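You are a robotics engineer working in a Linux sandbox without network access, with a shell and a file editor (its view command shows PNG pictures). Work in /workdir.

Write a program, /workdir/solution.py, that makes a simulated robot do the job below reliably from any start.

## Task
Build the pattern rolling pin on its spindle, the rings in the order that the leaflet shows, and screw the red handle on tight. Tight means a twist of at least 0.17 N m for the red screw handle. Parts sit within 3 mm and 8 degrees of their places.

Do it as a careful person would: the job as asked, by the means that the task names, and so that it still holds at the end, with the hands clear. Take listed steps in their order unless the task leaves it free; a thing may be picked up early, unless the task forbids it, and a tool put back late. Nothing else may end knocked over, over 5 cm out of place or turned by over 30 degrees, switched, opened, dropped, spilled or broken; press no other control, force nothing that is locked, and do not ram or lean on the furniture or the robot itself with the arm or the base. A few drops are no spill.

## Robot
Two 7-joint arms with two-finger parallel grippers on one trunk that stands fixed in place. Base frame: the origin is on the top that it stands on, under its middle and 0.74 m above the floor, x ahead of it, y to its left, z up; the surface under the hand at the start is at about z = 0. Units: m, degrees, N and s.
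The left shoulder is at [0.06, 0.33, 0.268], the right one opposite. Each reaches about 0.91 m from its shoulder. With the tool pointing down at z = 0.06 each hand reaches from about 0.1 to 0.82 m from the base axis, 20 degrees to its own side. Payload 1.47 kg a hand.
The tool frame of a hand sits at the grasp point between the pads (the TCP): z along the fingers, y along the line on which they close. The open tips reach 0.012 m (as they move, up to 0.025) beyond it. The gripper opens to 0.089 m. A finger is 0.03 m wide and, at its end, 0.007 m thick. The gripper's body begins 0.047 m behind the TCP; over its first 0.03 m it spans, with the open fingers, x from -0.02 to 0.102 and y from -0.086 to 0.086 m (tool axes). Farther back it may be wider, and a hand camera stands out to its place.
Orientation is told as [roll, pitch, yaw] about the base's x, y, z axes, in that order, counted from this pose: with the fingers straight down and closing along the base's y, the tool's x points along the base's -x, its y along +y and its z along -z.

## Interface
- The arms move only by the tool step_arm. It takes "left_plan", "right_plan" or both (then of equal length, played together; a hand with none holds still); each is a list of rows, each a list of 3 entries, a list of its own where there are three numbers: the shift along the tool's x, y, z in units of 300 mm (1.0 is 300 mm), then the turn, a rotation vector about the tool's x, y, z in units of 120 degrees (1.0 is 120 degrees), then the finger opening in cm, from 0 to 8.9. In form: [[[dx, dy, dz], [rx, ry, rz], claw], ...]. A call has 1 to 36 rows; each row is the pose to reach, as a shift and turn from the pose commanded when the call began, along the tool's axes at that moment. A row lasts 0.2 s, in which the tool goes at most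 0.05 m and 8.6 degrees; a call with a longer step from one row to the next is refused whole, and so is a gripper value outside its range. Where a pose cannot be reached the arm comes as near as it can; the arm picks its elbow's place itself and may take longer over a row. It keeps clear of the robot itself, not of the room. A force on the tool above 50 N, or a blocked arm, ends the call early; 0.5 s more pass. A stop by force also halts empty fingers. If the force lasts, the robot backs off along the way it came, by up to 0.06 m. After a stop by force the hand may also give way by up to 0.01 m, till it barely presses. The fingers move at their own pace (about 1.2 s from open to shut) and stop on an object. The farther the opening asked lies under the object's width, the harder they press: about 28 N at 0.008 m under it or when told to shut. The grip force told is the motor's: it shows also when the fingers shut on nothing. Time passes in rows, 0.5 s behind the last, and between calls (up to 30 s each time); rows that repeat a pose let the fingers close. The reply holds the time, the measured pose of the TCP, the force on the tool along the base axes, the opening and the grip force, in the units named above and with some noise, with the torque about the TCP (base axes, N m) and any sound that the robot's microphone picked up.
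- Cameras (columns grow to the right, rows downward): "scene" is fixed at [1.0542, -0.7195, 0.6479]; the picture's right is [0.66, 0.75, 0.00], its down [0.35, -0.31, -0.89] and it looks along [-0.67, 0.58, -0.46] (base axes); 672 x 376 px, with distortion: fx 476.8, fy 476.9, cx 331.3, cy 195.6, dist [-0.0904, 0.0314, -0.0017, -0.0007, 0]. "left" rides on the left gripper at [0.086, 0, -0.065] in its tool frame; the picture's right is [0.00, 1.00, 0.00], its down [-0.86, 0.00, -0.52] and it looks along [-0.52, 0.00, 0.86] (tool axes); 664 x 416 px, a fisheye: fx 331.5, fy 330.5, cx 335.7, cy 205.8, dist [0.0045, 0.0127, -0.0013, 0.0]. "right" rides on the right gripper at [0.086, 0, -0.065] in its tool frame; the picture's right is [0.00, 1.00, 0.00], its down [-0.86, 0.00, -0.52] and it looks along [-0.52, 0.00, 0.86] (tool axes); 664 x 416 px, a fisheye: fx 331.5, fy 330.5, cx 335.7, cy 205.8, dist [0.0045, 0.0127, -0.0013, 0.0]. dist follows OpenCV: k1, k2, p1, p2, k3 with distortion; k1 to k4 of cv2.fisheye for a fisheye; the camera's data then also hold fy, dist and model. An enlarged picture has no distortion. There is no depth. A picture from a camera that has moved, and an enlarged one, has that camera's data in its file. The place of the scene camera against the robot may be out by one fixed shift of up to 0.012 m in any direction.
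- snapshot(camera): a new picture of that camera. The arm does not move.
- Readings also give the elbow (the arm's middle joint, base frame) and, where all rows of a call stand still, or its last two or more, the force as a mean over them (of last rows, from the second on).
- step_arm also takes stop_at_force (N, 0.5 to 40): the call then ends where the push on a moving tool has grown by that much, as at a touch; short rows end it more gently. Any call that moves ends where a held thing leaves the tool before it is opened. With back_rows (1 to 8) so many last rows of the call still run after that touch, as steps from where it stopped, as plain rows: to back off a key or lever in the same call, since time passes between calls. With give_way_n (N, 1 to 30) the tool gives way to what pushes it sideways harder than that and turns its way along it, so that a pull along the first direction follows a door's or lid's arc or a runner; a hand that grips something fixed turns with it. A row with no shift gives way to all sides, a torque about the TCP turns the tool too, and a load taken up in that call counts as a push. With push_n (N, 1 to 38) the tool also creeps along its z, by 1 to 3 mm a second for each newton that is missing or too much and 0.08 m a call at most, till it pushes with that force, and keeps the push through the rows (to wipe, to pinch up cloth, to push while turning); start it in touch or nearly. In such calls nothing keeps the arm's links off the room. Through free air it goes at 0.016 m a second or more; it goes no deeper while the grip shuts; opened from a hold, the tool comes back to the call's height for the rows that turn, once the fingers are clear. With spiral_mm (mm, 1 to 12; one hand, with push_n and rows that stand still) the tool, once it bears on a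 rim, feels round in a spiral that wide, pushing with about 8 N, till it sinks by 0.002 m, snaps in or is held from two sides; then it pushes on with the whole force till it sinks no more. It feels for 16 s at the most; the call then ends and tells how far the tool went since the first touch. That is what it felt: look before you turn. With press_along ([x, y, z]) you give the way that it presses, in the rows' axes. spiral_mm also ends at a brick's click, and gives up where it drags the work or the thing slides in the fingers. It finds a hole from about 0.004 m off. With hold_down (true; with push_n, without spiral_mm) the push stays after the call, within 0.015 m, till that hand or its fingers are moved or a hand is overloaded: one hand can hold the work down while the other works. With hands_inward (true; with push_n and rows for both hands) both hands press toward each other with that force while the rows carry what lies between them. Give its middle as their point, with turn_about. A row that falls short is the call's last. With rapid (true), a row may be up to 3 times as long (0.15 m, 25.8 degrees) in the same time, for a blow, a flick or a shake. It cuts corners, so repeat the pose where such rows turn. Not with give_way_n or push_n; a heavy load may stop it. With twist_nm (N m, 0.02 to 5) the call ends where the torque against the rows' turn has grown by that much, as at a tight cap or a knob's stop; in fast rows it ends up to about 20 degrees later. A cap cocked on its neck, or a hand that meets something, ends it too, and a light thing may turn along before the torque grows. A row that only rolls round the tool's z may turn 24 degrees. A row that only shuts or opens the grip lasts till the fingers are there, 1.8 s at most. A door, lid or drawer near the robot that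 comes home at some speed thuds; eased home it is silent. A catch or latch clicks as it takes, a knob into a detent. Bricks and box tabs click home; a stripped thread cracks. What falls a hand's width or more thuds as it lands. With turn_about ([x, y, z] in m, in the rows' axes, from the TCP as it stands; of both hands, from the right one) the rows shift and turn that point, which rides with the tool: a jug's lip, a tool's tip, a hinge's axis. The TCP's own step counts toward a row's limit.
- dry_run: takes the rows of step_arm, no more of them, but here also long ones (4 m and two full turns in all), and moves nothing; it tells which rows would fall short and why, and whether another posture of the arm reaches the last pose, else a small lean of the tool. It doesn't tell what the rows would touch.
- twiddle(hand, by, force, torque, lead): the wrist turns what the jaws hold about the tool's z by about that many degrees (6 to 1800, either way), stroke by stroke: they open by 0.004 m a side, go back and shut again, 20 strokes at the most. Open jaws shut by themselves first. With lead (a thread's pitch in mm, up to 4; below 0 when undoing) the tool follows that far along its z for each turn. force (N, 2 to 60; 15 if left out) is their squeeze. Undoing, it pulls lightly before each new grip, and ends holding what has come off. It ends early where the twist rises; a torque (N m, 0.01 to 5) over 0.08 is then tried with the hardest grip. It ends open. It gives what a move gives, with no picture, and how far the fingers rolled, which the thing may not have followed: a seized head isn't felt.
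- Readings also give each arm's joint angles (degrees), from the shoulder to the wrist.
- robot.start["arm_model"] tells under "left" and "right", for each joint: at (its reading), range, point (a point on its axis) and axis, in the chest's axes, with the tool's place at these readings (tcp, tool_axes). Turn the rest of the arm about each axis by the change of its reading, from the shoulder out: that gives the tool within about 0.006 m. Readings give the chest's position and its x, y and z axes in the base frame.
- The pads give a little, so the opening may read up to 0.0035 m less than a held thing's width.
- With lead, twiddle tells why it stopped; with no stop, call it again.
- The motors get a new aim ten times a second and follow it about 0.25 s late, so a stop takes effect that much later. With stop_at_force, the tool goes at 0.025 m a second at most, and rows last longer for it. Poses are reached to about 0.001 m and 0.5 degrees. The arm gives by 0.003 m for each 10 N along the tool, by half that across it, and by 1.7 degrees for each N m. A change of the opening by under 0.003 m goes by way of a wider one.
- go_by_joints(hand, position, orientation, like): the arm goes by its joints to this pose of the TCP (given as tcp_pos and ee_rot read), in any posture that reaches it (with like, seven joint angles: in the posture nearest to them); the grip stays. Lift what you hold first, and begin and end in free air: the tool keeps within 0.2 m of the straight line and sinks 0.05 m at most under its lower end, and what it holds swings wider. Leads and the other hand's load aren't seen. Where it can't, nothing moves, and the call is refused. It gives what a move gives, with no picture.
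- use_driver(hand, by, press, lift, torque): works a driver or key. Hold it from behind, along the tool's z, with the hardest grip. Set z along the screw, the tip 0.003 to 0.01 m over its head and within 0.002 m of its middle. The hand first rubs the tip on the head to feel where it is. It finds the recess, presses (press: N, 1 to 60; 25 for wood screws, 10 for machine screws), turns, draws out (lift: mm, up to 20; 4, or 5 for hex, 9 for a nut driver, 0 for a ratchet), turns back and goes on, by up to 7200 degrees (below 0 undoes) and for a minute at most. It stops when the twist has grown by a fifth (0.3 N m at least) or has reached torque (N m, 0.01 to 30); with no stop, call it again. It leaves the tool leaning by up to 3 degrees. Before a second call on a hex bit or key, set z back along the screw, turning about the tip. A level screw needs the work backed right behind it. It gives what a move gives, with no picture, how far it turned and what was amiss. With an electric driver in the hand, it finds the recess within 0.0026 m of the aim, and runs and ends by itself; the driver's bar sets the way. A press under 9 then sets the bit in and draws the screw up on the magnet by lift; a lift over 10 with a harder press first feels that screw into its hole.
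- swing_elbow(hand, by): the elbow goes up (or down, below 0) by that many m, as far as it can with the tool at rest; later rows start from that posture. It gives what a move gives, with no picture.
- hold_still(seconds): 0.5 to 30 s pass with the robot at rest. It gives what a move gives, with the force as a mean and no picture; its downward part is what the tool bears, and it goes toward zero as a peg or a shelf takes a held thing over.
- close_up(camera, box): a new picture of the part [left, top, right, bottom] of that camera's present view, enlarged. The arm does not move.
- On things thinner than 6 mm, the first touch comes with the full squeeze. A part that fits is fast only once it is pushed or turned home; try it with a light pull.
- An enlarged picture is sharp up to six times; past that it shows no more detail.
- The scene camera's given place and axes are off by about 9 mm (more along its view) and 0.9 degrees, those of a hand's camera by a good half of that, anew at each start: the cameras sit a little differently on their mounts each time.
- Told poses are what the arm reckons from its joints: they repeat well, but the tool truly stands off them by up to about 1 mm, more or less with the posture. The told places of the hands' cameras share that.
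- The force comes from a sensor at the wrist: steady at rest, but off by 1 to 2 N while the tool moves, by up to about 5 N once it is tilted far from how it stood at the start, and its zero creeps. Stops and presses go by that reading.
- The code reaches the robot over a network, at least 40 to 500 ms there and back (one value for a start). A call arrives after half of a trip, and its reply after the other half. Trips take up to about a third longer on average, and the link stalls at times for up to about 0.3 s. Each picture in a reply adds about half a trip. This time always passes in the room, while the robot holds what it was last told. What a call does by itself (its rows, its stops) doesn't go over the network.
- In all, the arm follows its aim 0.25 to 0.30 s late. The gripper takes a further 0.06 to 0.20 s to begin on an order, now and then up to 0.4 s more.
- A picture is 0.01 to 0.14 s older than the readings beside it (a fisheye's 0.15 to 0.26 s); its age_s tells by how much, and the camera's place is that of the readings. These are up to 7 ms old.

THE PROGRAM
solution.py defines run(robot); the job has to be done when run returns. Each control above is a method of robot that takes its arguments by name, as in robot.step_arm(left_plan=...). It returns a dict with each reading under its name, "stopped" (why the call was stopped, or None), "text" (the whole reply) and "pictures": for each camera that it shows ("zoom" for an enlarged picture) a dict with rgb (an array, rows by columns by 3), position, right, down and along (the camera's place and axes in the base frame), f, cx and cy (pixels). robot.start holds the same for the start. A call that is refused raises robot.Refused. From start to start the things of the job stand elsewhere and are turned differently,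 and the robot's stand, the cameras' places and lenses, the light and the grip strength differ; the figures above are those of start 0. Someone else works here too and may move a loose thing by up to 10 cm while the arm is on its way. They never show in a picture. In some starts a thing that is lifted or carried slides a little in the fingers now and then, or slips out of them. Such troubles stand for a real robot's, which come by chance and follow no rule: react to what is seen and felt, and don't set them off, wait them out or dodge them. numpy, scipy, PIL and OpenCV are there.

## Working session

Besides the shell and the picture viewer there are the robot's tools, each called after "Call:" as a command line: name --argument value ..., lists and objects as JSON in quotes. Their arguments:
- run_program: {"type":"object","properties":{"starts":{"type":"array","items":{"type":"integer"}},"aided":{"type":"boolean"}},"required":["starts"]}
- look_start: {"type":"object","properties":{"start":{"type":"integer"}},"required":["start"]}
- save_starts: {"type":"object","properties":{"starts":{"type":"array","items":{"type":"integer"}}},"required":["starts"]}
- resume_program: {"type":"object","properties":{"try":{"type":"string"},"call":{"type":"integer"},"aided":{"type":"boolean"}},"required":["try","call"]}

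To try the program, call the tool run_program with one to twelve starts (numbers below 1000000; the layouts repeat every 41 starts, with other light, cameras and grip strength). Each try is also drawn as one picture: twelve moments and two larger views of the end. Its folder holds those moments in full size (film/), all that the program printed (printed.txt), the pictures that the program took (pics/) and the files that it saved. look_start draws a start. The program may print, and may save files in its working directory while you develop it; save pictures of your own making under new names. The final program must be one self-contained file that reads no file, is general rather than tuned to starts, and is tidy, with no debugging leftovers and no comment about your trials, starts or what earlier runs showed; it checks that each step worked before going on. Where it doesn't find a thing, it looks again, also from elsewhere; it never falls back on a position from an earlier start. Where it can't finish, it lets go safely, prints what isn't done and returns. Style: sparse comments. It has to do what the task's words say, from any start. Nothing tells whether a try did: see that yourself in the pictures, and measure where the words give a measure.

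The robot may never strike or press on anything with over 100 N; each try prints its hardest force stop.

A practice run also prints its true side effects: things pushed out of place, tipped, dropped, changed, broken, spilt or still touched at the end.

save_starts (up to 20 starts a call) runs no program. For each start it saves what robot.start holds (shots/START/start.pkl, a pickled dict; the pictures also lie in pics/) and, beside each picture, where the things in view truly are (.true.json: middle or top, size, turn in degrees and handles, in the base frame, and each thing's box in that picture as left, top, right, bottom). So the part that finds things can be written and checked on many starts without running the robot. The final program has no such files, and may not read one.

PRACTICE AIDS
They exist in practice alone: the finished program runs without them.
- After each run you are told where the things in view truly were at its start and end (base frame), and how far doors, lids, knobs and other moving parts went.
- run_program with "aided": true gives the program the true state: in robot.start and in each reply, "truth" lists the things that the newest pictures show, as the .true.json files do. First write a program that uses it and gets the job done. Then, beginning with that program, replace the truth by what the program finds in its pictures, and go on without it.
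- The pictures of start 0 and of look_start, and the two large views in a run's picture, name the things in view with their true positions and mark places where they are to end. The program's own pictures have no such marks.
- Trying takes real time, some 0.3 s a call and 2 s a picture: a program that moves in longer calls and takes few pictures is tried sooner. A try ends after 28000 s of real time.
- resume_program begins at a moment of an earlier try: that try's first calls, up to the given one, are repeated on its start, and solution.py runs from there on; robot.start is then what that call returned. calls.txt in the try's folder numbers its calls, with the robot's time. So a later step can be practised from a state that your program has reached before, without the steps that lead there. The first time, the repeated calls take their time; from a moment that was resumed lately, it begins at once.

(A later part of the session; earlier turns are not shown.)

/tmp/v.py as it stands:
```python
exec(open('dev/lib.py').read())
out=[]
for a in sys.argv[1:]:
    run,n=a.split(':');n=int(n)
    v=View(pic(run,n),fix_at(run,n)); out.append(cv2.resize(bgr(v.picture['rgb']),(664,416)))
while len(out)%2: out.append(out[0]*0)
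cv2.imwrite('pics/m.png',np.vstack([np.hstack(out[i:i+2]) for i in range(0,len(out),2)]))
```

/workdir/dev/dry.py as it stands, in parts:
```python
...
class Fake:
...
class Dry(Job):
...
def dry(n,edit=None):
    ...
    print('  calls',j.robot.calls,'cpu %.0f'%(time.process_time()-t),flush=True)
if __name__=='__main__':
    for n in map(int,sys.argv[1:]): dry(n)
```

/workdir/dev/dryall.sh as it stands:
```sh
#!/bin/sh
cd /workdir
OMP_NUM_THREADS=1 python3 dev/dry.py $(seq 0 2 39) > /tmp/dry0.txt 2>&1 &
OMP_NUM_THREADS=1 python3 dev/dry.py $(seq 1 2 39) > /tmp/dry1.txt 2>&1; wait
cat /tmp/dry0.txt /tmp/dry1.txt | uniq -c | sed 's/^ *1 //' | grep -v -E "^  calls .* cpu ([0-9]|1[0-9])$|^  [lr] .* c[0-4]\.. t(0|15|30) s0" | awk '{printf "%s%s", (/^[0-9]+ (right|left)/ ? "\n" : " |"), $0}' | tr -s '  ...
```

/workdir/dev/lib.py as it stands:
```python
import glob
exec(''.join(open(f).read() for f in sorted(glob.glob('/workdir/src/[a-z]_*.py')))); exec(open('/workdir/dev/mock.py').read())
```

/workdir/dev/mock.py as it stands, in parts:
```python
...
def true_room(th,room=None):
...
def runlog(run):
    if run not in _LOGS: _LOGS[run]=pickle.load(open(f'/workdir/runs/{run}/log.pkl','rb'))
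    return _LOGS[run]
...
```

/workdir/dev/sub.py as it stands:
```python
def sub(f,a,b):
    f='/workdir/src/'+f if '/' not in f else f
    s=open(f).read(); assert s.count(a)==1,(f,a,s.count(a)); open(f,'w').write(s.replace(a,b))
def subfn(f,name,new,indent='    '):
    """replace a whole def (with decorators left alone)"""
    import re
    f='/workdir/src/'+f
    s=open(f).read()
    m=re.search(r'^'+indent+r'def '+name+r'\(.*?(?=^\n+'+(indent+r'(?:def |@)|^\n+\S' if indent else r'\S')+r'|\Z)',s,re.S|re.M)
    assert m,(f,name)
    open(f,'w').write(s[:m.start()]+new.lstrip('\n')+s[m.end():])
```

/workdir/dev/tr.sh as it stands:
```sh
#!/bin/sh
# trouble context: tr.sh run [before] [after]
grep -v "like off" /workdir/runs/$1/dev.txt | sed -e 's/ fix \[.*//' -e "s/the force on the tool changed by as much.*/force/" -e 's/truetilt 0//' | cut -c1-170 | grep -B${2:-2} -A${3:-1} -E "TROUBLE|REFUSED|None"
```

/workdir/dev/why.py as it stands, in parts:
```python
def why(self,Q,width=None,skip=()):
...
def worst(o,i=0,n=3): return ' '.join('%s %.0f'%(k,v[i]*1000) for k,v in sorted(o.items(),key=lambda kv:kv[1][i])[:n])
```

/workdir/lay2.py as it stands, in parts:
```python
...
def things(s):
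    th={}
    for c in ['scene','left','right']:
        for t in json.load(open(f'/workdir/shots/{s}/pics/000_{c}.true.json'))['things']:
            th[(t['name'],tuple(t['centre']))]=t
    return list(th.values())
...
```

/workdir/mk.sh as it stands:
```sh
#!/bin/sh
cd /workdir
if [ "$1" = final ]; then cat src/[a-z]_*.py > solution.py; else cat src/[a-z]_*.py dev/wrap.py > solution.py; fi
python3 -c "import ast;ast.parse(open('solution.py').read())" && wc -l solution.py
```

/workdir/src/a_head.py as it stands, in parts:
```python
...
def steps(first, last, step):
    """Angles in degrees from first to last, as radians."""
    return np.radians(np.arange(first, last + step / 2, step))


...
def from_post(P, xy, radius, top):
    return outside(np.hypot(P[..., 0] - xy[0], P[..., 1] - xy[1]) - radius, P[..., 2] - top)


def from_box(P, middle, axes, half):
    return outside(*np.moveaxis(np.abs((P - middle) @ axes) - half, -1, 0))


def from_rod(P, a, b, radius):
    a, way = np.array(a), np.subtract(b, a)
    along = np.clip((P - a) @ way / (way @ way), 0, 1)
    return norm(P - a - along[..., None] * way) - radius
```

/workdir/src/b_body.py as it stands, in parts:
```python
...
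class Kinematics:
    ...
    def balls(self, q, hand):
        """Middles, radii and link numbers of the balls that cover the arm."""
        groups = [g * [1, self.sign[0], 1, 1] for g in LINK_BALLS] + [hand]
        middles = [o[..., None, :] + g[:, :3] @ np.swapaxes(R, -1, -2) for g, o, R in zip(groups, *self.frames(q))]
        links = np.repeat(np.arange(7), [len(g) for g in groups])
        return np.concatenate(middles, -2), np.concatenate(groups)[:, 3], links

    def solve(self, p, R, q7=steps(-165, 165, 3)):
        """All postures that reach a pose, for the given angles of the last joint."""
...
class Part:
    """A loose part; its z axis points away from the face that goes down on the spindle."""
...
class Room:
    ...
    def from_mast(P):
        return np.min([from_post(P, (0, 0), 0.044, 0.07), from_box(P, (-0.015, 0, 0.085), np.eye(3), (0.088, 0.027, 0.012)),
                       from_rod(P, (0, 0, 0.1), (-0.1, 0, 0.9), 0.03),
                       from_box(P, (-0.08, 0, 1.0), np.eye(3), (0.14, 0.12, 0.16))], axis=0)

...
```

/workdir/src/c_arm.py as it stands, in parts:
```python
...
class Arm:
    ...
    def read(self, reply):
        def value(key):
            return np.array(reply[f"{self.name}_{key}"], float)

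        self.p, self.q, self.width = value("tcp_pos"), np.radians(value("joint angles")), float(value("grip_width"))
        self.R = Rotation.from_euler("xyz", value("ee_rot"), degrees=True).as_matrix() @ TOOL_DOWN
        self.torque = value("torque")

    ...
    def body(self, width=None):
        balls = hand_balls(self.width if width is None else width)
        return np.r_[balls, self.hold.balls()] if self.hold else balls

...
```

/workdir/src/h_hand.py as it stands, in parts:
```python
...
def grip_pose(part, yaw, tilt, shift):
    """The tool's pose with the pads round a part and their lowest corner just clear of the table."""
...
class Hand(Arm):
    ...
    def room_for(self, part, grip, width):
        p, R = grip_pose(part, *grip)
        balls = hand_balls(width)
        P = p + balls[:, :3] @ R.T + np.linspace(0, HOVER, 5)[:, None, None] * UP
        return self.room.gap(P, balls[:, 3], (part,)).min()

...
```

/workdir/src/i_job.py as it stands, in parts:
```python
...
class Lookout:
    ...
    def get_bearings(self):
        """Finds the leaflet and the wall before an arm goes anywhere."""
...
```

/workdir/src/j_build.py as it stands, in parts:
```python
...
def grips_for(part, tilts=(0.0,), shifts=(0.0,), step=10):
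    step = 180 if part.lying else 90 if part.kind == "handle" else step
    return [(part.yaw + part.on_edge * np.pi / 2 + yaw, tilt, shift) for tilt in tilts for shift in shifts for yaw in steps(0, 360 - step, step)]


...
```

```bash
cd /workdir; cat > /tmp/d5.py <<'E'
exec(open('/workdir/dev/dry.py').read().split("if __name__")[0])
for run,rng in (('018_start38',range(38,50)),('020_start38',list(range(38,50))+list(range(192,200))),('018_start10',range(268,280)),('020_start34',range(145,153))):
    s=int(run.split('start')[1])%41; L=runlog(run); j=Dry(Fake(s)); h=j.hands[1]
    for n in rng:
        name,kw,r=L[n]
        if 'left_tcp_pos' not in r or name=='snapshot': continue
        h.read(r); P,rad,link=h.kin.balls(h.q,h.body()); m=link>0; P,rad=P[m],rad[m]
        c=[from_post(P,(0,0),.051,.07),from_box(P,(-0.015,0,0.085),np.eye(3),(0.088,0.027,0.012)),from_rod(P,(0,0,.1),(-.1,0,.9),.03)]
        print(run[4:],n,h.p.round(3),'%.3f'%h.width,*['%s %.0f %s'%(nm,(x-rad).min()*1000,P[(x-rad).argmin()].round(3)) for nm,x in zip(('foot','brk','rod'),c)],'SHORT' if any('short' in str(v) for v in r.values()) else '')
E
python3 /tmp/d5.py | cut -c1-190; python3 /tmp/v.py 020_start38:42 018_start10:274 2>&1 | tail -1
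```

```text
start38 38 [ 0.093 -0.009  0.09 ] 0.089 foot 36 [ 0.069 -0.053  0.089] brk 18 [0.089 0.042 0.089] rod 14 [0.053 0.    0.203] 
start38 39 [ 0.093 -0.009  0.09 ] 0.089 foot 37 [ 0.069 -0.053  0.089] brk 18 [0.09  0.042 0.089] rod 14 [0.053 0.    0.203] 
start38 40 [ 0.093 -0.009  0.09 ] 0.060 foot 25 [ 0.068 -0.038  0.082] brk 5 [0.082 0.029 0.082] rod 14 [0.053 0.    0.203] 
start38 42 [ 0.093 -0.007  0.09 ] 0.054 foot 22 [ 0.067 -0.033  0.081] brk 2 [ 0.067 -0.033  0.081] rod 13 [0.053 0.002 0.203] 
start38 43 [ 0.093 -0.007  0.03 ] 0.054 foot 20 [ 0.067 -0.034  0.021] brk 22 [ 0.097 -0.052  0.053] rod 6 [0.053 0.001 0.143] 
start38 44 [ 0.093 -0.007  0.03 ] 0.036 foot 18 [ 0.068 -0.025  0.019] brk 19 [ 0.098 -0.043  0.051] rod 6 [0.053 0.001 0.143] 
start38 45 [ 0.094 -0.007  0.091] 0.036 foot 20 [ 0.069 -0.024  0.079] brk -7 [ 0.069 -0.024  0.079] rod 14 [0.054 0.002 0.203] 
start38 46 [ 0.18  -0.044  0.144] 0.036 foot 119 [ 0.148 -0.039  0.139] brk 83 [ 0.148 -0.039  0.139] rod 123 [ 0.148 -0.039  0.139] 
start38 47 [0.311 0.089 0.09 ] 0.036 foot 233 [0.293 0.058 0.111] brk 204 [0.29  0.043 0.128] rod 190 [ 0.016 -0.263  0.374] 
start38 48 [0.311 0.088 0.09 ] 0.036 foot 233 [0.292 0.058 0.111] brk 204 [0.29  0.043 0.129] rod 190 [ 0.016 -0.263  0.374] 
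start38 49 [0.312 0.089 0.031] 0.036 foot 227 [0.291 0.043 0.069] brk 202 [0.291 0.043 0.069] rod 180 [ 0.025 -0.251  0.369] 
start38 38 [ 0.093 -0.008  0.14 ] 0.089 foot 74 [ 0.08  -0.054  0.134] brk 42 [ 0.09  -0.056  0.128] rod 20 [0.053 0.001 0.253] 
start38 39 [ 0.094 -0.008  0.09 ] 0.089 foot 37 [ 0.07  -0.053  0.089] brk 18 [0.09  0.042 0.089] rod 14 [0.054 0.    0.203] 
start38 40 [ 0.094 -0.008  0.09 ] 0.089 foot 37 [ 0.069 -0.052  0.089] brk 18 [0.089 0.042 0.089] rod 13 [0.053 0.    0.203] 
start38 41 [ 0.094 -0.008  0.09 ] 0.060 foot 25 [ 0.068 -0.037  0.082] brk 6 [0.082 0.029 0.082] rod 14 [0.054 0.    0.203] 
start38 43 [ 0.094 -0.008  0.09 ] 0.054 foot 24 [ 0.069 -0.033  0.081] brk 2 [ 0.069 -0.033  0.081] rod 15 [0.054 0.001 0.203] 
start38 44 [ 0.094 -0.008  0.03 ] 0.054 foot 22 [ 0.069 -0.034  0.021] brk 23 [ 0.098 -0.052  0.053] rod 7 [0.054 0.    0.143] 
start38 45 [ 0.094 -0.008  0.03 ] 0.024 foot 18 [ 0.07  -0.019  0.019] brk 18 [ 0.1   -0.037  0.051] rod 7 [0.054 0.001 0.143] 
start38 46 [ 0.094 -0.008  0.03 ] 0.042 foot 20 [ 0.069 -0.028  0.02 ] brk 20 [ 0.098 -0.047  0.052] rod 7 [0.054 0.001 0.143] 
start38 47 [ 0.094 -0.008  0.085] 0.042 foot 20 [ 0.069 -0.028  0.074] brk -3 [ 0.069 -0.028  0.074] rod 13 [0.053 0.    0.197] 
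start38 48 [ 0.2   -0.068  0.197] 0.042 foot 171 [ 0.173 -0.077  0.178] brk 134 [ 0.173 -0.077  0.178] rod 119 [ 0.137 -0.056  0.299] 
start38 49 [0.317 0.015 0.257] 0.042 foot 260 [-0.002 -0.288  0.268] brk 256 [0.295 0.005 0.233] rod 210 [-0.002 -0.288  0.268] 
start38 192 [0.085 0.082 0.108] 0.073 foot 57 [0.083 0.039 0.116] brk 20 [0.083 0.039 0.116] rod 33 [0.063 0.027 0.45 ] 
start38 193 [0.092 0.096 0.096] 0.073 foot 40 [0.066 0.061 0.09 ] brk 25 [0.085 0.053 0.102] rod 31 [0.062 0.018 0.46 ] 
start38 194 [0.093 0.07  0.09 ] 0.073 foot 18 [0.054 0.051 0.084] brk 2 [0.069 0.033 0.087] rod 16 [0.048 0.015 0.452] 
start38 195 [0.093 0.07  0.09 ] 0.073 foot 18 [0.054 0.051 0.084] brk 3 [0.069 0.034 0.087] rod 16 [0.048 0.016 0.452] 
start38 196 [0.093 0.07  0.09 ] 0.060 foot 23 [0.061 0.053 0.082] brk 5 [0.075 0.036 0.085] rod 16 [0.048 0.016 0.452] 
start38 198 [0.093 0.07  0.09 ] 0.054 foot 25 [0.064 0.054 0.081] brk 7 [0.078 0.037 0.084] rod 16 [0.048 0.016 0.452] 
start38 199 [0.094 0.07  0.03 ] 0.054 foot 6 [0.032 0.065 0.065] brk 23 [0.049 0.061 0.05 ] rod 20 [0.052 0.034 0.408] 
start10 268 [0.229 0.202 0.282] 0.072 foot 270 [-0.009 -0.3    0.268] brk 262 [0.188 0.195 0.268] rod 143 [ 0.157 -0.042  0.573] 
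start10 269 [0.229 0.202 0.282] 0.072 foot 270 [-0.009 -0.3    0.268] brk 262 [0.188 0.195 0.268] rod 143 [ 0.157 -0.042  0.573] 
start10 270 [0.304 0.017 0.282] 0.072 foot 255 [ 0.004 -0.28   0.268] brk 251 [0.264 0.012 0.266] rod 188 [ 0.173 -0.129  0.576] 
start10 271 [0.011 0.092 0.089] 0.072 foot 5 [0.022 0.05  0.078] brk 16 [0.048 0.054 0.117] rod 10 [-0.045  0.052  0.186] 
start10 272 [0.011 0.092 0.088] 0.072 foot 5 [0.022 0.05  0.078] brk 16 [0.048 0.054 0.117] rod 10 [-0.045  0.052  0.186] 
start10 273 [0.011 0.091 0.089] 0.060 foot 5 [0.017 0.055 0.076] brk 18 [0.043 0.058 0.115] rod 10 [-0.046  0.052  0.187] 
start10 275 [0.011 0.091 0.089] 0.054 foot 6 [0.015 0.057 0.075] brk 20 [0.041 0.061 0.114] rod 11 [-0.046  0.052  0.187] 
start10 276 [0.01  0.091 0.066] 0.054 foot 3 [0.022 0.058 0.062] brk 14 [0.051 0.053 0.111] rod 12 [-0.047  0.051  0.164] SHORT
start10 277 [0.01  0.091 0.085] 0.054 foot 4 [0.016 0.057 0.071] brk 18 [0.041 0.06  0.11 ] rod 10 [-0.046  0.052  0.183] 
start10 278 [0.012 0.093 0.291] 0.054 foot 198 [0.038 0.076 0.269] brk 175 [0.038 0.076 0.269] rod 12 [-0.013  0.059  0.403] 
start10 279 [0.012 0.093 0.09 ] 0.054 foot 14 [0.026 0.059 0.081] brk 28 [0.026 0.059 0.081] rod 7 [-0.012  0.059  0.203] 
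start34 145 [0.093 0.023 0.091] 0.060 foot 23 [0.061 0.044 0.082] brk 13 [0.061 0.044 0.082] rod 17 [0.056 0.004 0.203] 
start34 147 [0.093 0.023 0.091] 0.054 foot 21 [0.061 0.041 0.081] brk 10 [0.061 0.041 0.081] rod 17 [0.056 0.004 0.203] 
start34 148 [0.093 0.023 0.03 ] 0.054 foot 19 [0.062 0.042 0.021] brk 24 [0.056 0.004 0.143] rod 9 [0.056 0.004 0.143] 
start34 149 [0.093 0.023 0.03 ] 0.035 foot 18 [0.065 0.033 0.019] brk 23 [0.088 0.058 0.051] rod 9 [0.056 0.004 0.143] 
start34 150 [0.093 0.024 0.09 ] 0.035 foot 20 [0.065 0.033 0.079] brk 2 [0.065 0.033 0.079] rod 17 [0.056 0.005 0.203] 
start34 151 [0.102 0.089 0.241] 0.035 foot 159 [0.099 0.067 0.218] brk 126 [0.099 0.067 0.218] rod 81 [0.061 0.096 0.354] 
start34 152 [0.102 0.089 0.09 ] 0.035 foot 52 [0.078 0.071 0.079] brk 29 [0.108 0.054 0.111] rod 69 [0.062 0.096 0.203] 
```

```bash
cd /workdir; python3 - <<'E'
exec(open('dev/sub.py').read())
sub('b_body.py','from_post(P, (0, 0), 0.044, 0.07), from_box(P, (-0.015, 0, 0.085), np.eye(3), (0.088, 0.027, 0.012)),','from_post(P, (0, 0), 0.051, 0.07), from_box(P, (-0.022, 0, 0.085), np.eye(3), (0.081, 0.027, 0.012)),')
sub('b_body.py','(-0.1, 0, 0.9), 0.03)','(-0.1, 0, 0.9), 0.027)')
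E
./mk.sh; time dev/dryall.sh
```

```text
1777 solution.py
30 right [0.23 0.15] | r brown [0.12 0.23] c3.2 t-20 s0.0 q5/6 [30. 26.] | calls 253 cpu 20
34 right [0.23 0.15] | l spacer [0.1 0.43] c3.1 t50 s0.0 q5/6 [-21. 85.]
real	3m52.489s
user	7m25.032s
sys	0m1.074s
```

Call:
run_program --starts '[24,25,28,34,7,12]' --aided true

```text
start 24: the program ran to its end; ended at 626 s after 347 calls; force stops 0; side effects: none; picture: runs/025_start24/film.png
truly, at the start (base frame, m): green leaf ring middle [0.072, 0.169, 0.009], turned 98.0 degrees; white spacer middle [0.193, 0.189, 0.005], turned 75.0 degrees; yellow dot ring middle [0.175, -0.252, 0.009], turned -172.0 degrees; white spacer middle [0.275, -0.096, 0.005], turned 90.0 degrees; red diamond ring middle [0.132, 0.057, 0.009], turned -37.0 degrees; white spacer middle [0.173, 0.379, 0.005], turned -139.0 degrees; blue stripe ring middle [0.291, 0.177, 0.009], turned 43.0 degrees; white spacer middle [0.387, -0.095, 0.005], turned -157.0 degrees; brown cross ring middle [0.324, -0.182, 0.009], turned -48.0 degrees; wooden end disc middle [0.324, 0.055, 0.005], turned -147.0 degrees; red screw handle middle [0.119, -0.092, 0.028], turned -28.0 degrees; square spindle middle [0.23, 0.05, 0.123], turned -90.0 degrees; pin leaflet middle [0.593, -0.226, 0.133], turned -89.0 degrees
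truly, at the end (base frame, m): green leaf ring middle [0.23, 0.05, 0.086], turned 88.0 degrees; yellow dot ring middle [0.23, 0.05, 0.114], turned -1.0 degrees; red diamond ring middle [0.23, 0.05, 0.142], turned -91.0 degrees; white spacer middle [0.23, 0.05, 0.184], turned 180.0 degrees; blue stripe ring middle [0.23, 0.05, 0.17], turned 0.0 degrees; brown cross ring middle [0.23, 0.05, 0.198], turned -1.0 degrees; wooden end disc middle [0.23, 0.05, 0.212], turned 179.0 degrees; red screw handle middle [0.23, 0.05, 0.244], turned -34.0 degrees
The leaflet's order: green, spacer, yellow, spacer, red, spacer, blue, spacer, brown, disc, handle
The spacer part: the right arm cannot get there.
The spacer part: the right arm cannot get there.
The rolling pin is built and its handle is tight.

start 25: the program ran to its end; ended at 725 s after 355 calls; force stops 0; side effects: none; picture: runs/025_start25/film.png
truly, at the start (base frame, m): green leaf ring middle [0.205, -0.014, 0.009], turned 87.0 degrees; white spacer middle [0.32, 0.417, 0.005], turned 136.0 degrees; yellow dot ring middle [0.28, -0.216, 0.009], turned -120.0 degrees; white spacer middle [0.08, -0.104, 0.005], turned 61.0 degrees; red diamond ring middle [0.298, -0.055, 0.009], turned -117.0 degrees; white spacer middle [0.254, 0.397, 0.005], turned -36.0 degrees; blue stripe ring middle [0.134, 0.161, 0.009], turned 38.0 degrees; white spacer middle [0.133, -0.164, 0.005], turned 172.0 degrees; brown cross ring middle [0.24, 0.297, 0.009], turned -118.0 degrees; wooden end disc middle [0.335, 0.239, 0.005], turned -81.0 degrees; red screw handle middle [0.42, 0.228, 0.028], turned 124.0 degrees; pin leaflet middle [0.503, -0.149, 0.133], turned -102.0 degrees; square spindle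 middle [0.23, 0.15, 0.123], turned -90.0 degrees
truly, at the end (base frame, m): green leaf ring middle [0.23, 0.15, 0.086], turned 90.0 degrees; white spacer middle [0.23, 0.15, 0.184], turned 0.0 degrees; yellow dot ring middle [0.23, 0.15, 0.114], turned -91.0 degrees; red diamond ring middle [0.23, 0.15, 0.142], turned -90.0 degrees; blue stripe ring middle [0.23, 0.15, 0.17], turned 0.0 degrees; brown cross ring middle [0.23, 0.15, 0.198], turned -92.0 degrees; wooden end disc middle [0.23, 0.15, 0.212], turned -91.0 degrees; red screw handle middle [0.23, 0.15, 0.244], turned 130.0 degrees
The leaflet's order: green, spacer, yellow, spacer, red, spacer, blue, spacer, brown, disc, handle
The spacer part: it slipped out of the fingers.
The rolling pin is built and its handle is tight.

start 28: the program ran to its end; ended at 265 s after 174 calls; force stops 0; side effects: none; picture: runs/025_start28/film.png
truly, at the start (base frame, m): green leaf ring middle [0.113, 0.132, 0.009], turned -27.0 degrees; white spacer middle [0.287, -0.097, 0.005], turned -160.0 degrees; yellow dot ring middle [0.232, 0.214, 0.009], turned 150.0 degrees; white spacer middle [0.214, -0.138, 0.005], turned 81.0 degrees; red diamond ring middle [0.048, -0.206, 0.009], turned -3.0 degrees; white spacer middle [0.419, 0.09, 0.005], turned -179.0 degrees; blue stripe ring middle [0.269, 0.345, 0.009], turned -103.0 degrees; white spacer middle [0.319, -0.264, 0.005], turned -130.0 degrees; brown cross ring middle [0.362, 0.287, 0.009], turned -101.0 degrees; wooden end disc middle [0.381, -0.032, 0.005], turned -95.0 degrees; red screw handle middle [0.454, -0.15, 0.028], turned 116.0 degrees; square spindle middle [0.23, 0.05, 0.123], turned -90.0 degrees; pin leaflet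 middle [0.618, -0.097, 0.133], turned -85.0 degrees
truly, at the end (base frame, m): green leaf ring middle [0.23, 0.05, 0.086], turned 1.0 degrees; white spacer middle [0.236, -0.05, 0.005], turned -161.0 degrees; yellow dot ring middle [0.23, 0.05, 0.114], turned 90.0 degrees; white spacer middle [0.214, -0.138, 0.005], turned 81.0 degrees; red diamond ring middle [0.076, 0.005, 0.009], turned 110.0 degrees; white spacer middle [0.23, 0.05, 0.128], turned 180.0 degrees; blue stripe ring middle [0.269, 0.345, 0.009], turned -103.0 degrees; white spacer middle [0.23, 0.05, 0.1], turned -91.0 degrees; brown cross ring middle [0.362, 0.287, 0.009], turned -101.0 degrees; wooden end disc middle [0.381, -0.032, 0.005], turned -95.0 degrees; red screw handle middle [0.454, -0.15, 0.028], turned 116.0 degrees
The leaflet's order: green, spacer, yellow, spacer, red, spacer, blue, spacer, brown, disc, handle
The spacer part: it is no longer where it was.
The red part: it slipped out of the fingers.
The red part: no hand can get at it.
The red part: no hand can get at it.
The red part: no hand can get at it.
The red part: no hand can get at it.
The red part: no hand can get at it.
The red part: no hand can get at it.
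The red part: no hand can get at it.
The red part: no hand can get at it.
The red part: no hand can get at it.
The red part: no hand can get at it.
The red part: no hand can get at it.
The red part: no hand can get at it.
The red part: no hand can get at it.
Not done: the red part could not be fitted. Not fitted: red, blue, brown, spacer, spacer, disc, handle.

start 34: the program ran to its end; ended at 961 s after 443 calls; force stops 0; side effects: none; picture: runs/025_start34/film.png
truly, at the start (base frame, m): green leaf ring middle [0.087, 0.116, 0.009], turned 160.0 degrees; white spacer middle [0.096, 0.426, 0.005], turned -152.0 degrees; yellow dot ring middle [0.411, -0.066, 0.009], turned -61.0 degrees; white spacer middle [0.414, 0.283, 0.005], turned -152.0 degrees; red diamond ring middle [0.109, -0.172, 0.009], turned 126.0 degrees; white spacer middle [0.321, 0.107, 0.005], turned -16.0 degrees; blue stripe ring middle [0.205, 0.345, 0.009], turned 115.0 degrees; white spacer middle [0.089, 0.023, 0.005], turned 105.0 degrees; brown cross ring middle [0.304, 0.015, 0.009], turned 38.0 degrees; wooden end disc middle [0.187, 0.479, 0.005], turned -78.0 degrees; red screw handle middle [0.228, 0.02, 0.028], turned 66.0 degrees; pin leaflet middle [0.603, -0.019, 0.133], turned -100.0 degrees; square spindle middle [0.23, 0.15, 0.123], turned -90.0 degrees
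truly, at the end (base frame, m): green leaf ring middle [0.23, 0.149, 0.086], turned -178.0 degrees; white spacer middle [0.23, 0.15, 0.156], turned 92.0 degrees; yellow dot ring middle [0.23, 0.149, 0.114], turned -89.0 degrees; white spacer middle [0.23, 0.15, 0.128], turned -179.0 degrees; red diamond ring middle [0.23, 0.15, 0.142], turned -90.0 degrees; white spacer middle [0.23, 0.149, 0.1], turned 1.0 degrees; blue stripe ring middle [0.23, 0.15, 0.17], turned 90.0 degrees; white spacer middle [0.23, 0.15, 0.184], turned -1.0 degrees; brown cross ring middle [0.23, 0.15, 0.198], turned 90.0 degrees; wooden end disc middle [0.23, 0.15, 0.212], turned 180.0 degrees; red screw handle middle [0.23, 0.15, 0.244], turned 61.0 degrees
The leaflet's order: green, spacer, yellow, spacer, red, spacer, blue, spacer, brown, disc, handle
The spacer part: it is no longer where it was.
The spacer part: it is no longer where it was.
The spacer part: it is no longer where it was.
The spacer part: it is no longer where it was.
The disc part: the right arm cannot get there.
The disc part: the right arm cannot get there.
The rolling pin is built and its handle is tight.

start 7: the program ran to its end; ended at 630 s after 311 calls; force stops 0; side effects: none; picture: runs/025_start7/film.png
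truly, at the start (base frame, m): green leaf ring middle [0.258, 0.084, 0.009], turned 110.0 degrees; white spacer middle [0.395, -0.017, 0.005], turned -153.0 degrees; yellow dot ring middle [0.579, -0.144, 0.009], turned -52.0 degrees; white spacer middle [0.825, 0.102, 0.005], turned 169.0 degrees; red diamond ring middle [0.847, -0.072, 0.009], turned 28.0 degrees; white spacer middle [0.61, 0.078, 0.005], turned 3.0 degrees; blue stripe ring middle [0.316, -0.11, 0.009], turned -177.0 degrees; white spacer middle [0.361, 0.115, 0.005], turned -120.0 degrees; brown cross ring middle [0.701, 0.071, 0.009], turned 112.0 degrees; wooden end disc middle [0.538, 0.042, 0.005], turned -105.0 degrees; red screw handle middle [0.601, -0.029, 0.028], turned -157.0 degrees; square spindle middle [0.5, -0.07, 0.123], turned 0.0 degrees
truly, at the end (base frame, m): green leaf ring middle [0.5, -0.07, 0.086], turned 91.0 degrees; yellow dot ring middle [0.5, -0.07, 0.114], turned 3.0 degrees; white spacer middle [0.5, -0.069, 0.184], turned 90.0 degrees; red diamond ring middle [0.5, -0.07, 0.142], turned 91.0 degrees; blue stripe ring middle [0.5, -0.07, 0.17], turned 180.0 degrees; brown cross ring middle [0.5, -0.069, 0.198], turned 89.0 degrees; wooden end disc middle [0.5, -0.069, 0.212], turned 179.0 degrees; red screw handle middle [0.5, -0.07, 0.244], turned 151.0 degrees
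The leaflet's order: green, spacer, yellow, spacer, red, spacer, blue, spacer, brown, disc, handle
The rolling pin is built and its handle is tight.

start 12: the program ran to its end; ended at 542 s after 254 calls; force stops 0; side effects: none; picture: runs/025_start12/film.png
truly, at the start (base frame, m): green leaf ring middle [0.248, -0.057, 0.009], turned -25.0 degrees; white spacer middle [0.214, -0.147, 0.005], turned 167.0 degrees; yellow dot ring middle [0.702, -0.166, 0.009], turned -15.0 degrees; white spacer middle [0.372, 0.055, 0.005], turned 10.0 degrees; red diamond ring middle [0.484, -0.175, 0.009], turned -61.0 degrees; white spacer middle [0.32, -0.215, 0.005], turned 72.0 degrees; blue stripe ring middle [0.228, 0.063, 0.009], turned -81.0 degrees; white spacer middle [0.32, 0.157, 0.005], turned 11.0 degrees; brown cross ring middle [0.513, 0.012, 0.009], turned 60.0 degrees; wooden end disc middle [0.398, -0.232, 0.005], turned -166.0 degrees; red screw handle middle [0.631, -0.027, 0.028], turned -142.0 degrees; square spindle middle [0.4, -0.07, 0.123], turned 0.0 degrees
truly, at the end (base frame, m): green leaf ring middle [0.4, -0.07, 0.086], turned -1.0 degrees; white spacer middle [0.4, -0.07, 0.184], turned 178.0 degrees; yellow dot ring middle [0.4, -0.07, 0.114], turned -1.0 degrees; white spacer middle [0.4, -0.07, 0.156], turned 88.0 degrees; red diamond ring middle [0.4, -0.07, 0.142], turned -92.0 degrees; white spacer middle [0.4, -0.07, 0.1], turned 89.0 degrees; blue stripe ring middle [0.4, -0.07, 0.17], turned -92.0 degrees; white spacer middle [0.4, -0.07, 0.128], turned -1.0 degrees; brown cross ring middle [0.4, -0.07, 0.198], turned 88.0 degrees; wooden end disc middle [0.4, -0.07, 0.212], turned 179.0 degrees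; red screw handle middle [0.4, -0.07, 0.244], turned -137.0 degrees
The leaflet's order: green, spacer, yellow, spacer, red, spacer, blue, spacer, brown, disc, handle
The rolling pin is built and its handle is tight.
```

```bash
cd /workdir; cat > dev/reach.py <<'E'
exec(open('/workdir/dev/dry.py').read().split("if __name__")[0]); exec(open('/workdir/dev/why.py').read())
def report(j,p,play=.005):
    for h in j.hands:
        res=[]
        for g in grips_for(p,steps(-40,60,10),step=10):
            w=p.span+2*play
            gap=h.room_for(p,g,w)
            if gap<-.012: continue
            pp,R=grip_pose(p,*g); Q=h.kin.solve(pp,R)
            if not len(Q): continue
            o=why(h,Q,w,(p,h.other)); m=np.min(list(o.values()),0); i=m.argmax()
            res.append((min(m[i],gap),np.degrees(g[:2]).round(),round(gap*1000),worst(o,i),np.degrees(Q[i]).round()))
        for r in sorted(res,key=lambda r:-r[0])[:5]: print(h.name,*r[1:])
if __name__=='__main__':
    j=Dry(Fake(int(sys.argv[1]))); j.get_bearings(); true_room(things(int(sys.argv[1])),j.room); j.room.parts=[]
    j.room.spindle.level=float(sys.argv[5]); p=Part(sys.argv[2],[float(sys.argv[3]),float(sys.argv[4])]); report(j,p)
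E
python3 dev/reach.py 28 red .076 .005 .133; dev/tr.sh 025_start28 3 2 | head -40; echo; dev/tr.sh 025_start34 2 0;  echo; dev/tr.sh 025_start24 2 0 | uniq | head -40
```

```text
left [180. -20.] -5 spindle -5 mast -0 floor 31 [-82.  -3. 161. 153.  38.  34.  45.]
left [180. -10.] -7 mast -7 spindle 11 floor 31 [ -7. -28.  95. 152.  61.  44.  36.]
left [190. -10.] -7 mast -7 spindle 1 floor 31 [  6.  -1.  78. 158.  28.  24.  69.]
left [200. -20.] -8 spindle -8 mast -0 floor 31 [163. -18. -91. 161.   6.  18.  87.]
left [210. -20.] -8 mast -7 spindle 1 floor 31 [149.  -4. -67. 161.  49.  19.  66.]
right [180. -20.] -5 spindle -5 mast -0 floor 31 [-121.   -4. -161.  152.   35.   33.   48.]
right [180. -10.] -7 mast -7 spindle 11 floor 31 [127.   3. -42. 155.  27.  27.  60.]
right [190. -10.] -7 mast -7 spindle 1 floor 31 [ 20.   6.  62. 154.  10.  27.  63.]
right [200. -20.] -8 spindle -8 mast -0 floor 31 [-26. -29. 105. 143.  56.  58.  15.]
right [210. -20.] -8 mast -7 spindle -3 floor 31 [ -4.  49.  78. 142. -44.  53.  81.]
#62 80s stack green ('0.0757', 'err [ 1.7  2.8 -1.3] yaw -0.4 ')
#62 80s GRASP right spacer [ 0.288  -0.0934] cost 0.3 [362.   0.] 0.0 [  50.  -12.   -5.  156.   -2.   36. -135.]
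#67 88s observe right [ 0.29 -0.09  0.09] seen 4 known 10 worst 26.7 handle
#67 88s grasp TROUBLE it is no longer where it was
#67 88s GRASP right spacer [ 0.3193 -0.2602] cost 0.8 [-21.   0.] 0.0 [  15.  -26.   -0.  168.   -0.   38. -144.]
#72 95s observe right [ 0.32 -0.26  0.09] seen 2 known 10 worst 5.8 handle
--
#143 200s GRASP right red [ 0.13 -0.07] cost 0.9 [380.   0.] 0.0 [  73.  -25.    2.  168.    1.   37. -126.]
#147 204s observe right [ 0.13 -0.07  0.08] seen 2 known 7 worst 2.8 spacer
#153 214s    go_by_joints {'stopped': 'stopped (right hand): the held thing left the tool; the commanded pose is now the measured one', 'heard': 'thud', 'stopped (right h
#153 214s offer TROUBLE it slipped out of the fingers
#153 214s thread TROUBLE it slipped out of the fingers
#162 225s stack red None
#165 229s park left [ -59.   -5.   -1.   70.    0.  120. -140.]
#169 233s observe right [0.1  0.1  0.46] seen 5 known 7 worst 4.8 handle

#3 7s park left [   0.  -25.  -45.   70.    0.  120. -153.]
#17 10s observe right [0.26 0.1  0.46] seen 11 known 11 worst 8.2 spacer
#18 23s REFUSED go_by_joints it found no way there; nothing moved [  26.  -72.    9.   63.  -12.  129. -142.]
--
#114 201s GRASP right red [ 0.1102 -0.1718] cost 3.7 [204.   0.] 0.0 [133. -24. -47. 161. 153. -39. -93.]
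#122 214s observe right [ 0.11 -0.17  0.08] seen 1 known 7 worst 0.3 red
#128 228s REFUSED go_by_joints it found no way there; nothing moved [109. -16. -28. 126.  79.   5. -96.]
--
#139 248s GRASP right spacer [0.0896 0.023 ] cost 2.5 [364.  30.] 0.0 [  76.    1.   -5.  142.   34.   55. -138.]
#144 255s observe right [0.09 0.02 0.09] seen 0 known 6 worst 0.0 
#144 255s grasp TROUBLE it is no longer where it was
--
#224 412s GRASP right spacer [0.0892 0.0232] cost 2.4 [26. 30.] 0.0 [  56.    7.   17.  134.   22.   62. -147.]
#229 420s observe right [0.09 0.02 0.09] seen 0 known 4 worst 0.0 
#229 420s grasp TROUBLE it is no longer where it was
--
#236 433s park right [  40.  -25.  -45.   70.    0.  120. -106.]
#249 460s observe left [0.09 0.02 0.09] seen 0 known 4 worst 0.0 
#249 460s grasp TROUBLE it is no longer where it was
--
#261 486s park right [  40.  -25.  -45.   70.    0.  120. -106.]
#267 495s observe left [0.09 0.02 0.09] seen 0 known 4 worst 0.0 
#267 495s grasp TROUBLE it is no longer where it was
--
#336 629s stack brown ('0.1888', 'err [0.4 0.6 0.8] yaw 0.4 ')
#336 629s GRASP right disc [0.1882 0.4786] cost 3.8 [273.  30.] 0.0 [ 77.  65.   6.  50.   4.  36. -18.]
#338 634s REFUSED go_by_joints it found no way there; nothing moved [ 77.  65.   6.  50.   4.  36. -18.]
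#339 637s REFUSED go_by_joints it found no way there; nothing moved [ 77.  65.   6.  50.   4.  36. -18.]
#340 639s REFUSED go_by_joints it found no way there; nothing moved [ 77.  65.   6.  50.   4.  36. -18.]
#340 639s REFUSED go_by_joints it found no way there; nothing moved [ 77.  65.   6.  50.   4.  36. -18.]
#340 639s REFUSED go_by_joints it found no way there; nothing moved [ 76.  62.   6.  52.   4.  39. -25.]
#341 642s REFUSED go_by_joints it found no way there; nothing moved [ 76.  62.   6.  52.   4.  39. -25.]
#341 642s REFUSED go_by_joints it found no way there; nothing moved [ 77.  65.   6.  50.   4.  36. -18.]
#341 642s REFUSED go_by_joints it found no way there; nothing moved [ 77.  63.   6.  52.   4.  38. -23.]
#341 642s REFUSED go_by_joints it found no way there; nothing moved [ 76.  61.   5.  53.   4.  39. -26.]
#341 642s grasp TROUBLE the right arm cannot get there
#341 642s GRASP right disc [0.1882 0.4786] cost 3.7 [273.  30.] 0.0 [ 72.  66.  16.  50. -10.  36. -12.]
#341 642s REFUSED go_by_joints it found no way there; nothing moved [ 72.  66.  16.  50. -10.  36. -12.]
#341 642s REFUSED go_by_joints it found no way there; nothing moved [ 74.  63.  11.  52.  -3.  38. -20.]
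#342 647s REFUSED go_by_joints it found no way there; nothing moved [ 74.  63.  11.  52.  -3.  38. -20.]
#342 647s REFUSED go_by_joints it found no way there; nothing moved [ 72.  66.  16.  50. -10.  36. -12.]
#342 647s REFUSED go_by_joints it found no way there; nothing moved [ 73.  64.  12.  51.  -5.  38. -18.]
#342 647s REFUSED go_by_joints it found no way there; nothing moved [ 74.  63.  10.  52.  -2.  38. -21.]
#342 647s REFUSED go_by_joints it found no way there; nothing moved [ 72.  66.  16.  50. -10.  36. -12.]
#342 647s REFUSED go_by_joints it found no way there; nothing moved [ 73.  64.  12.  51.  -5.  38. -18.]
#342 647s REFUSED go_by_joints it found no way there; nothing moved [ 74.  63.  10.  52.  -2.  38. -21.]
#342 647s grasp TROUBLE the right arm cannot get there

#78 101s GRASP right yellow [ 0.1759 -0.2544] cost 4.4 [166.   0.] 0.0 [ 83. -27. -35. 166. 156. -40. -96.]
#87 114s observe right [ 0.18 -0.25  0.08] seen 2 known 9 worst 2.4 handle
#94 126s REFUSED go_by_joints it found no way there; nothing moved [ 72. -25.  -9. 129.  66.  11. -95.]
--
#185 260s stack blue ('0.1593', 'err [ 1.4 -2.7 -1.7] yaw -0.8 ')
#185 260s GRASP right spacer [0.1755 0.3737] cost 3.6 [338.  30.] 0.0 [ 67.  59.  10.  56.  24.  66. -96.]
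#188 267s REFUSED go_by_joints it found no way there; nothing moved [ 67.  59.  10.  56.  24.  66. -96.]
#189 269s REFUSED go_by_joints it found no way there; nothing moved [ 67.  59.  10.  56.  24.  66. -96.]
#190 271s REFUSED go_by_joints it found no way there; nothing moved [ 67.  59.  10.  56.  24.  66. -96.]
#191 272s REFUSED go_by_joints it found no way there; nothing moved [ 67.  59.  10.  56.  24.  66. -96.]
#192 273s REFUSED go_by_joints it found no way there; nothing moved [ 67.  59.  10.  56.  24.  66. -96.]
#193 275s REFUSED go_by_joints it found no way there; nothing moved [ 67.  59.  10.  56.  24.  66. -96.]
#194 276s REFUSED go_by_joints it found no way there; nothing moved [ 67.  59.  10.  56.  24.  66. -96.]
#194 276s grasp TROUBLE the right arm cannot get there
#194 276s GRASP right spacer [0.1755 0.3737] cost 3.4 [338.  30.] 0.0 [ 59.  61.  26.  56.   9.  64. -90.]
#195 278s REFUSED go_by_joints it found no way there; nothing moved [ 59.  61.  26.  56.   9.  64. -90.]
#196 280s REFUSED go_by_joints it found no way there; nothing moved [ 59.  61.  26.  56.   9.  64. -90.]
#197 281s REFUSED go_by_joints it found no way there; nothing moved [ 59.  61.  26.  56.   9.  64. -90.]
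#198 282s REFUSED go_by_joints it found no way there; nothing moved [ 59.  61.  26.  56.   9.  64. -90.]
#199 283s REFUSED go_by_joints it found no way there; nothing moved [ 59.  61.  26.  56.   9.  64. -90.]
#200 284s REFUSED go_by_joints it found no way there; nothing moved [ 59.  61.  26.  56.   9.  64. -90.]
#200 284s REFUSED go_by_joints it found no way there; nothing moved [ 60.  61.  24.  56.  10.  64. -90.]
#200 284s grasp TROUBLE the right arm cannot get there
```

```bash
cd /workdir; python3 /tmp/v.py 025_start34:144 025_start34:229 025_start34:249 025_start34:267;  sed -n '/^#26[0-9]/,/^#300/p' runs/025_start34/dev.txt | cut -c1-150 | head -30
```

```text
#261 486s park right [  40.  -25.  -45.   70.    0.  120. -106.]
#267 495s observe left [0.09 0.02 0.09] seen 0 known 4 worst 0.0  fix [-1.6 -4.3 -8.5  1.5 -2.6  0.9]
#267 495s grasp TROUBLE it is no longer where it was
#271 505s park left [  -1.  -25.    0.   69.    1.   90. -138.]
#276 512s observe right [0.1  0.   0.46] seen 4 known 4 worst 2.1 spacer fix [ 3.3  1.   6.6 -3.4 -3.9  6.7]
#276 512s GRASP right spacer [0.091  0.0238] cost 2.5 [370.  40.] 0.0 [  60.   10.    6.  134.   34.   66. -147.]
#280 520s observe right [0.1  0.02 0.09] seen 1 known 4 worst 1.4 spacer fix [ 3.3  1.1  6.5 -3.2 -4.   6.7]
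#287 536s park left [ -75.   -5.   -4.   70.   -0.  120. -138.]
#291 546s    step_arm {'stopped': "stopped in row 7 (right hand): the force on the tool changed by as much as was asked; the commanded pose now lies o
#293 550s set down [0.1  0.12]
#293 550s GRASP right spacer [0.1  0.12] cost 0.6 [370.   0.] 0.0 [  85.    9.    0.  131.   -0.   39. -105.]
#299 558s observe right [0.1  0.12 0.09] seen 1 known 4 worst 0.2 spacer fix [ 3.3  1.1  6.5 -3.2 -4.   6.7]
#309 581s park left [  81.  -24.   45.   70.   -0.  120. -138.]
#313 586s hold spacer moved [-1.2 -0.2  0. ] [-0.  -0.  -1.1] err [ 1.  -0.5 -0.2] yaw -1.3 truetilt 0
#315 593s lowered to 0.1788 level 0.1785 [0.2303 0.1501]
#318 597s stack spacer ('0.1790', 'err [0.4 0.7 1. ] yaw 1.4 truetilt 0')
#318 597s GRASP right brown [0.305  0.0149] cost 0.5 [325.   0.] 0.0 [ 55.   5.  -0. 138.   0.  37. -90.]
#323 604s observe right [0.3  0.02 0.08] seen 2 known 3 worst 1.0 handle fix [ 3.3  1.2  6.6 -2.9 -4.1  6.9]
#331 619s hold brown moved [ 1.2 -0.3 -1.2] [-0.  -0.  -3.2] err [-1.   0.4  1.3] yaw 0.4 truetilt 0
#333 626s    step_arm {'stopped': "stopped in row 7 (right hand): the force on the tool changed by as much as was asked; the commanded pose now lies o
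#333 626s lowered to 0.1894 level 0.1885 [0.2304 0.1501]
#336 629s stack brown ('0.1888', 'err [0.4 0.6 0.8] yaw 0.4 truetilt 0')
#336 629s GRASP right disc [0.1882 0.4786] cost 3.8 [273.  30.] 0.0 [ 77.  65.   6.  50.   4.  36. -18.]
#338 634s REFUSED go_by_joints it found no way there; nothing moved [ 77.  65.   6.  50.   4.  36. -18.]
#339 637s REFUSED go_by_joints it found no way there; nothing moved [ 77.  65.   6.  50.   4.  36. -18.]
#340 639s REFUSED go_by_joints it found no way there; nothing moved [ 77.  65.   6.  50.   4.  36. -18.]
#340 639s REFUSED go_by_joints it found no way there; nothing moved [ 77.  65.   6.  50.   4.  36. -18.]
#340 639s REFUSED go_by_joints it found no way there; nothing moved [ 76.  62.   6.  52.   4.  39. -25.]
#341 642s REFUSED go_by_joints it found no way there; nothing moved [ 76.  62.   6.  52.   4.  39. -25.]
#341 642s REFUSED go_by_joints it found no way there; nothing moved [ 77.  65.   6.  50.   4.  36. -18.]
```

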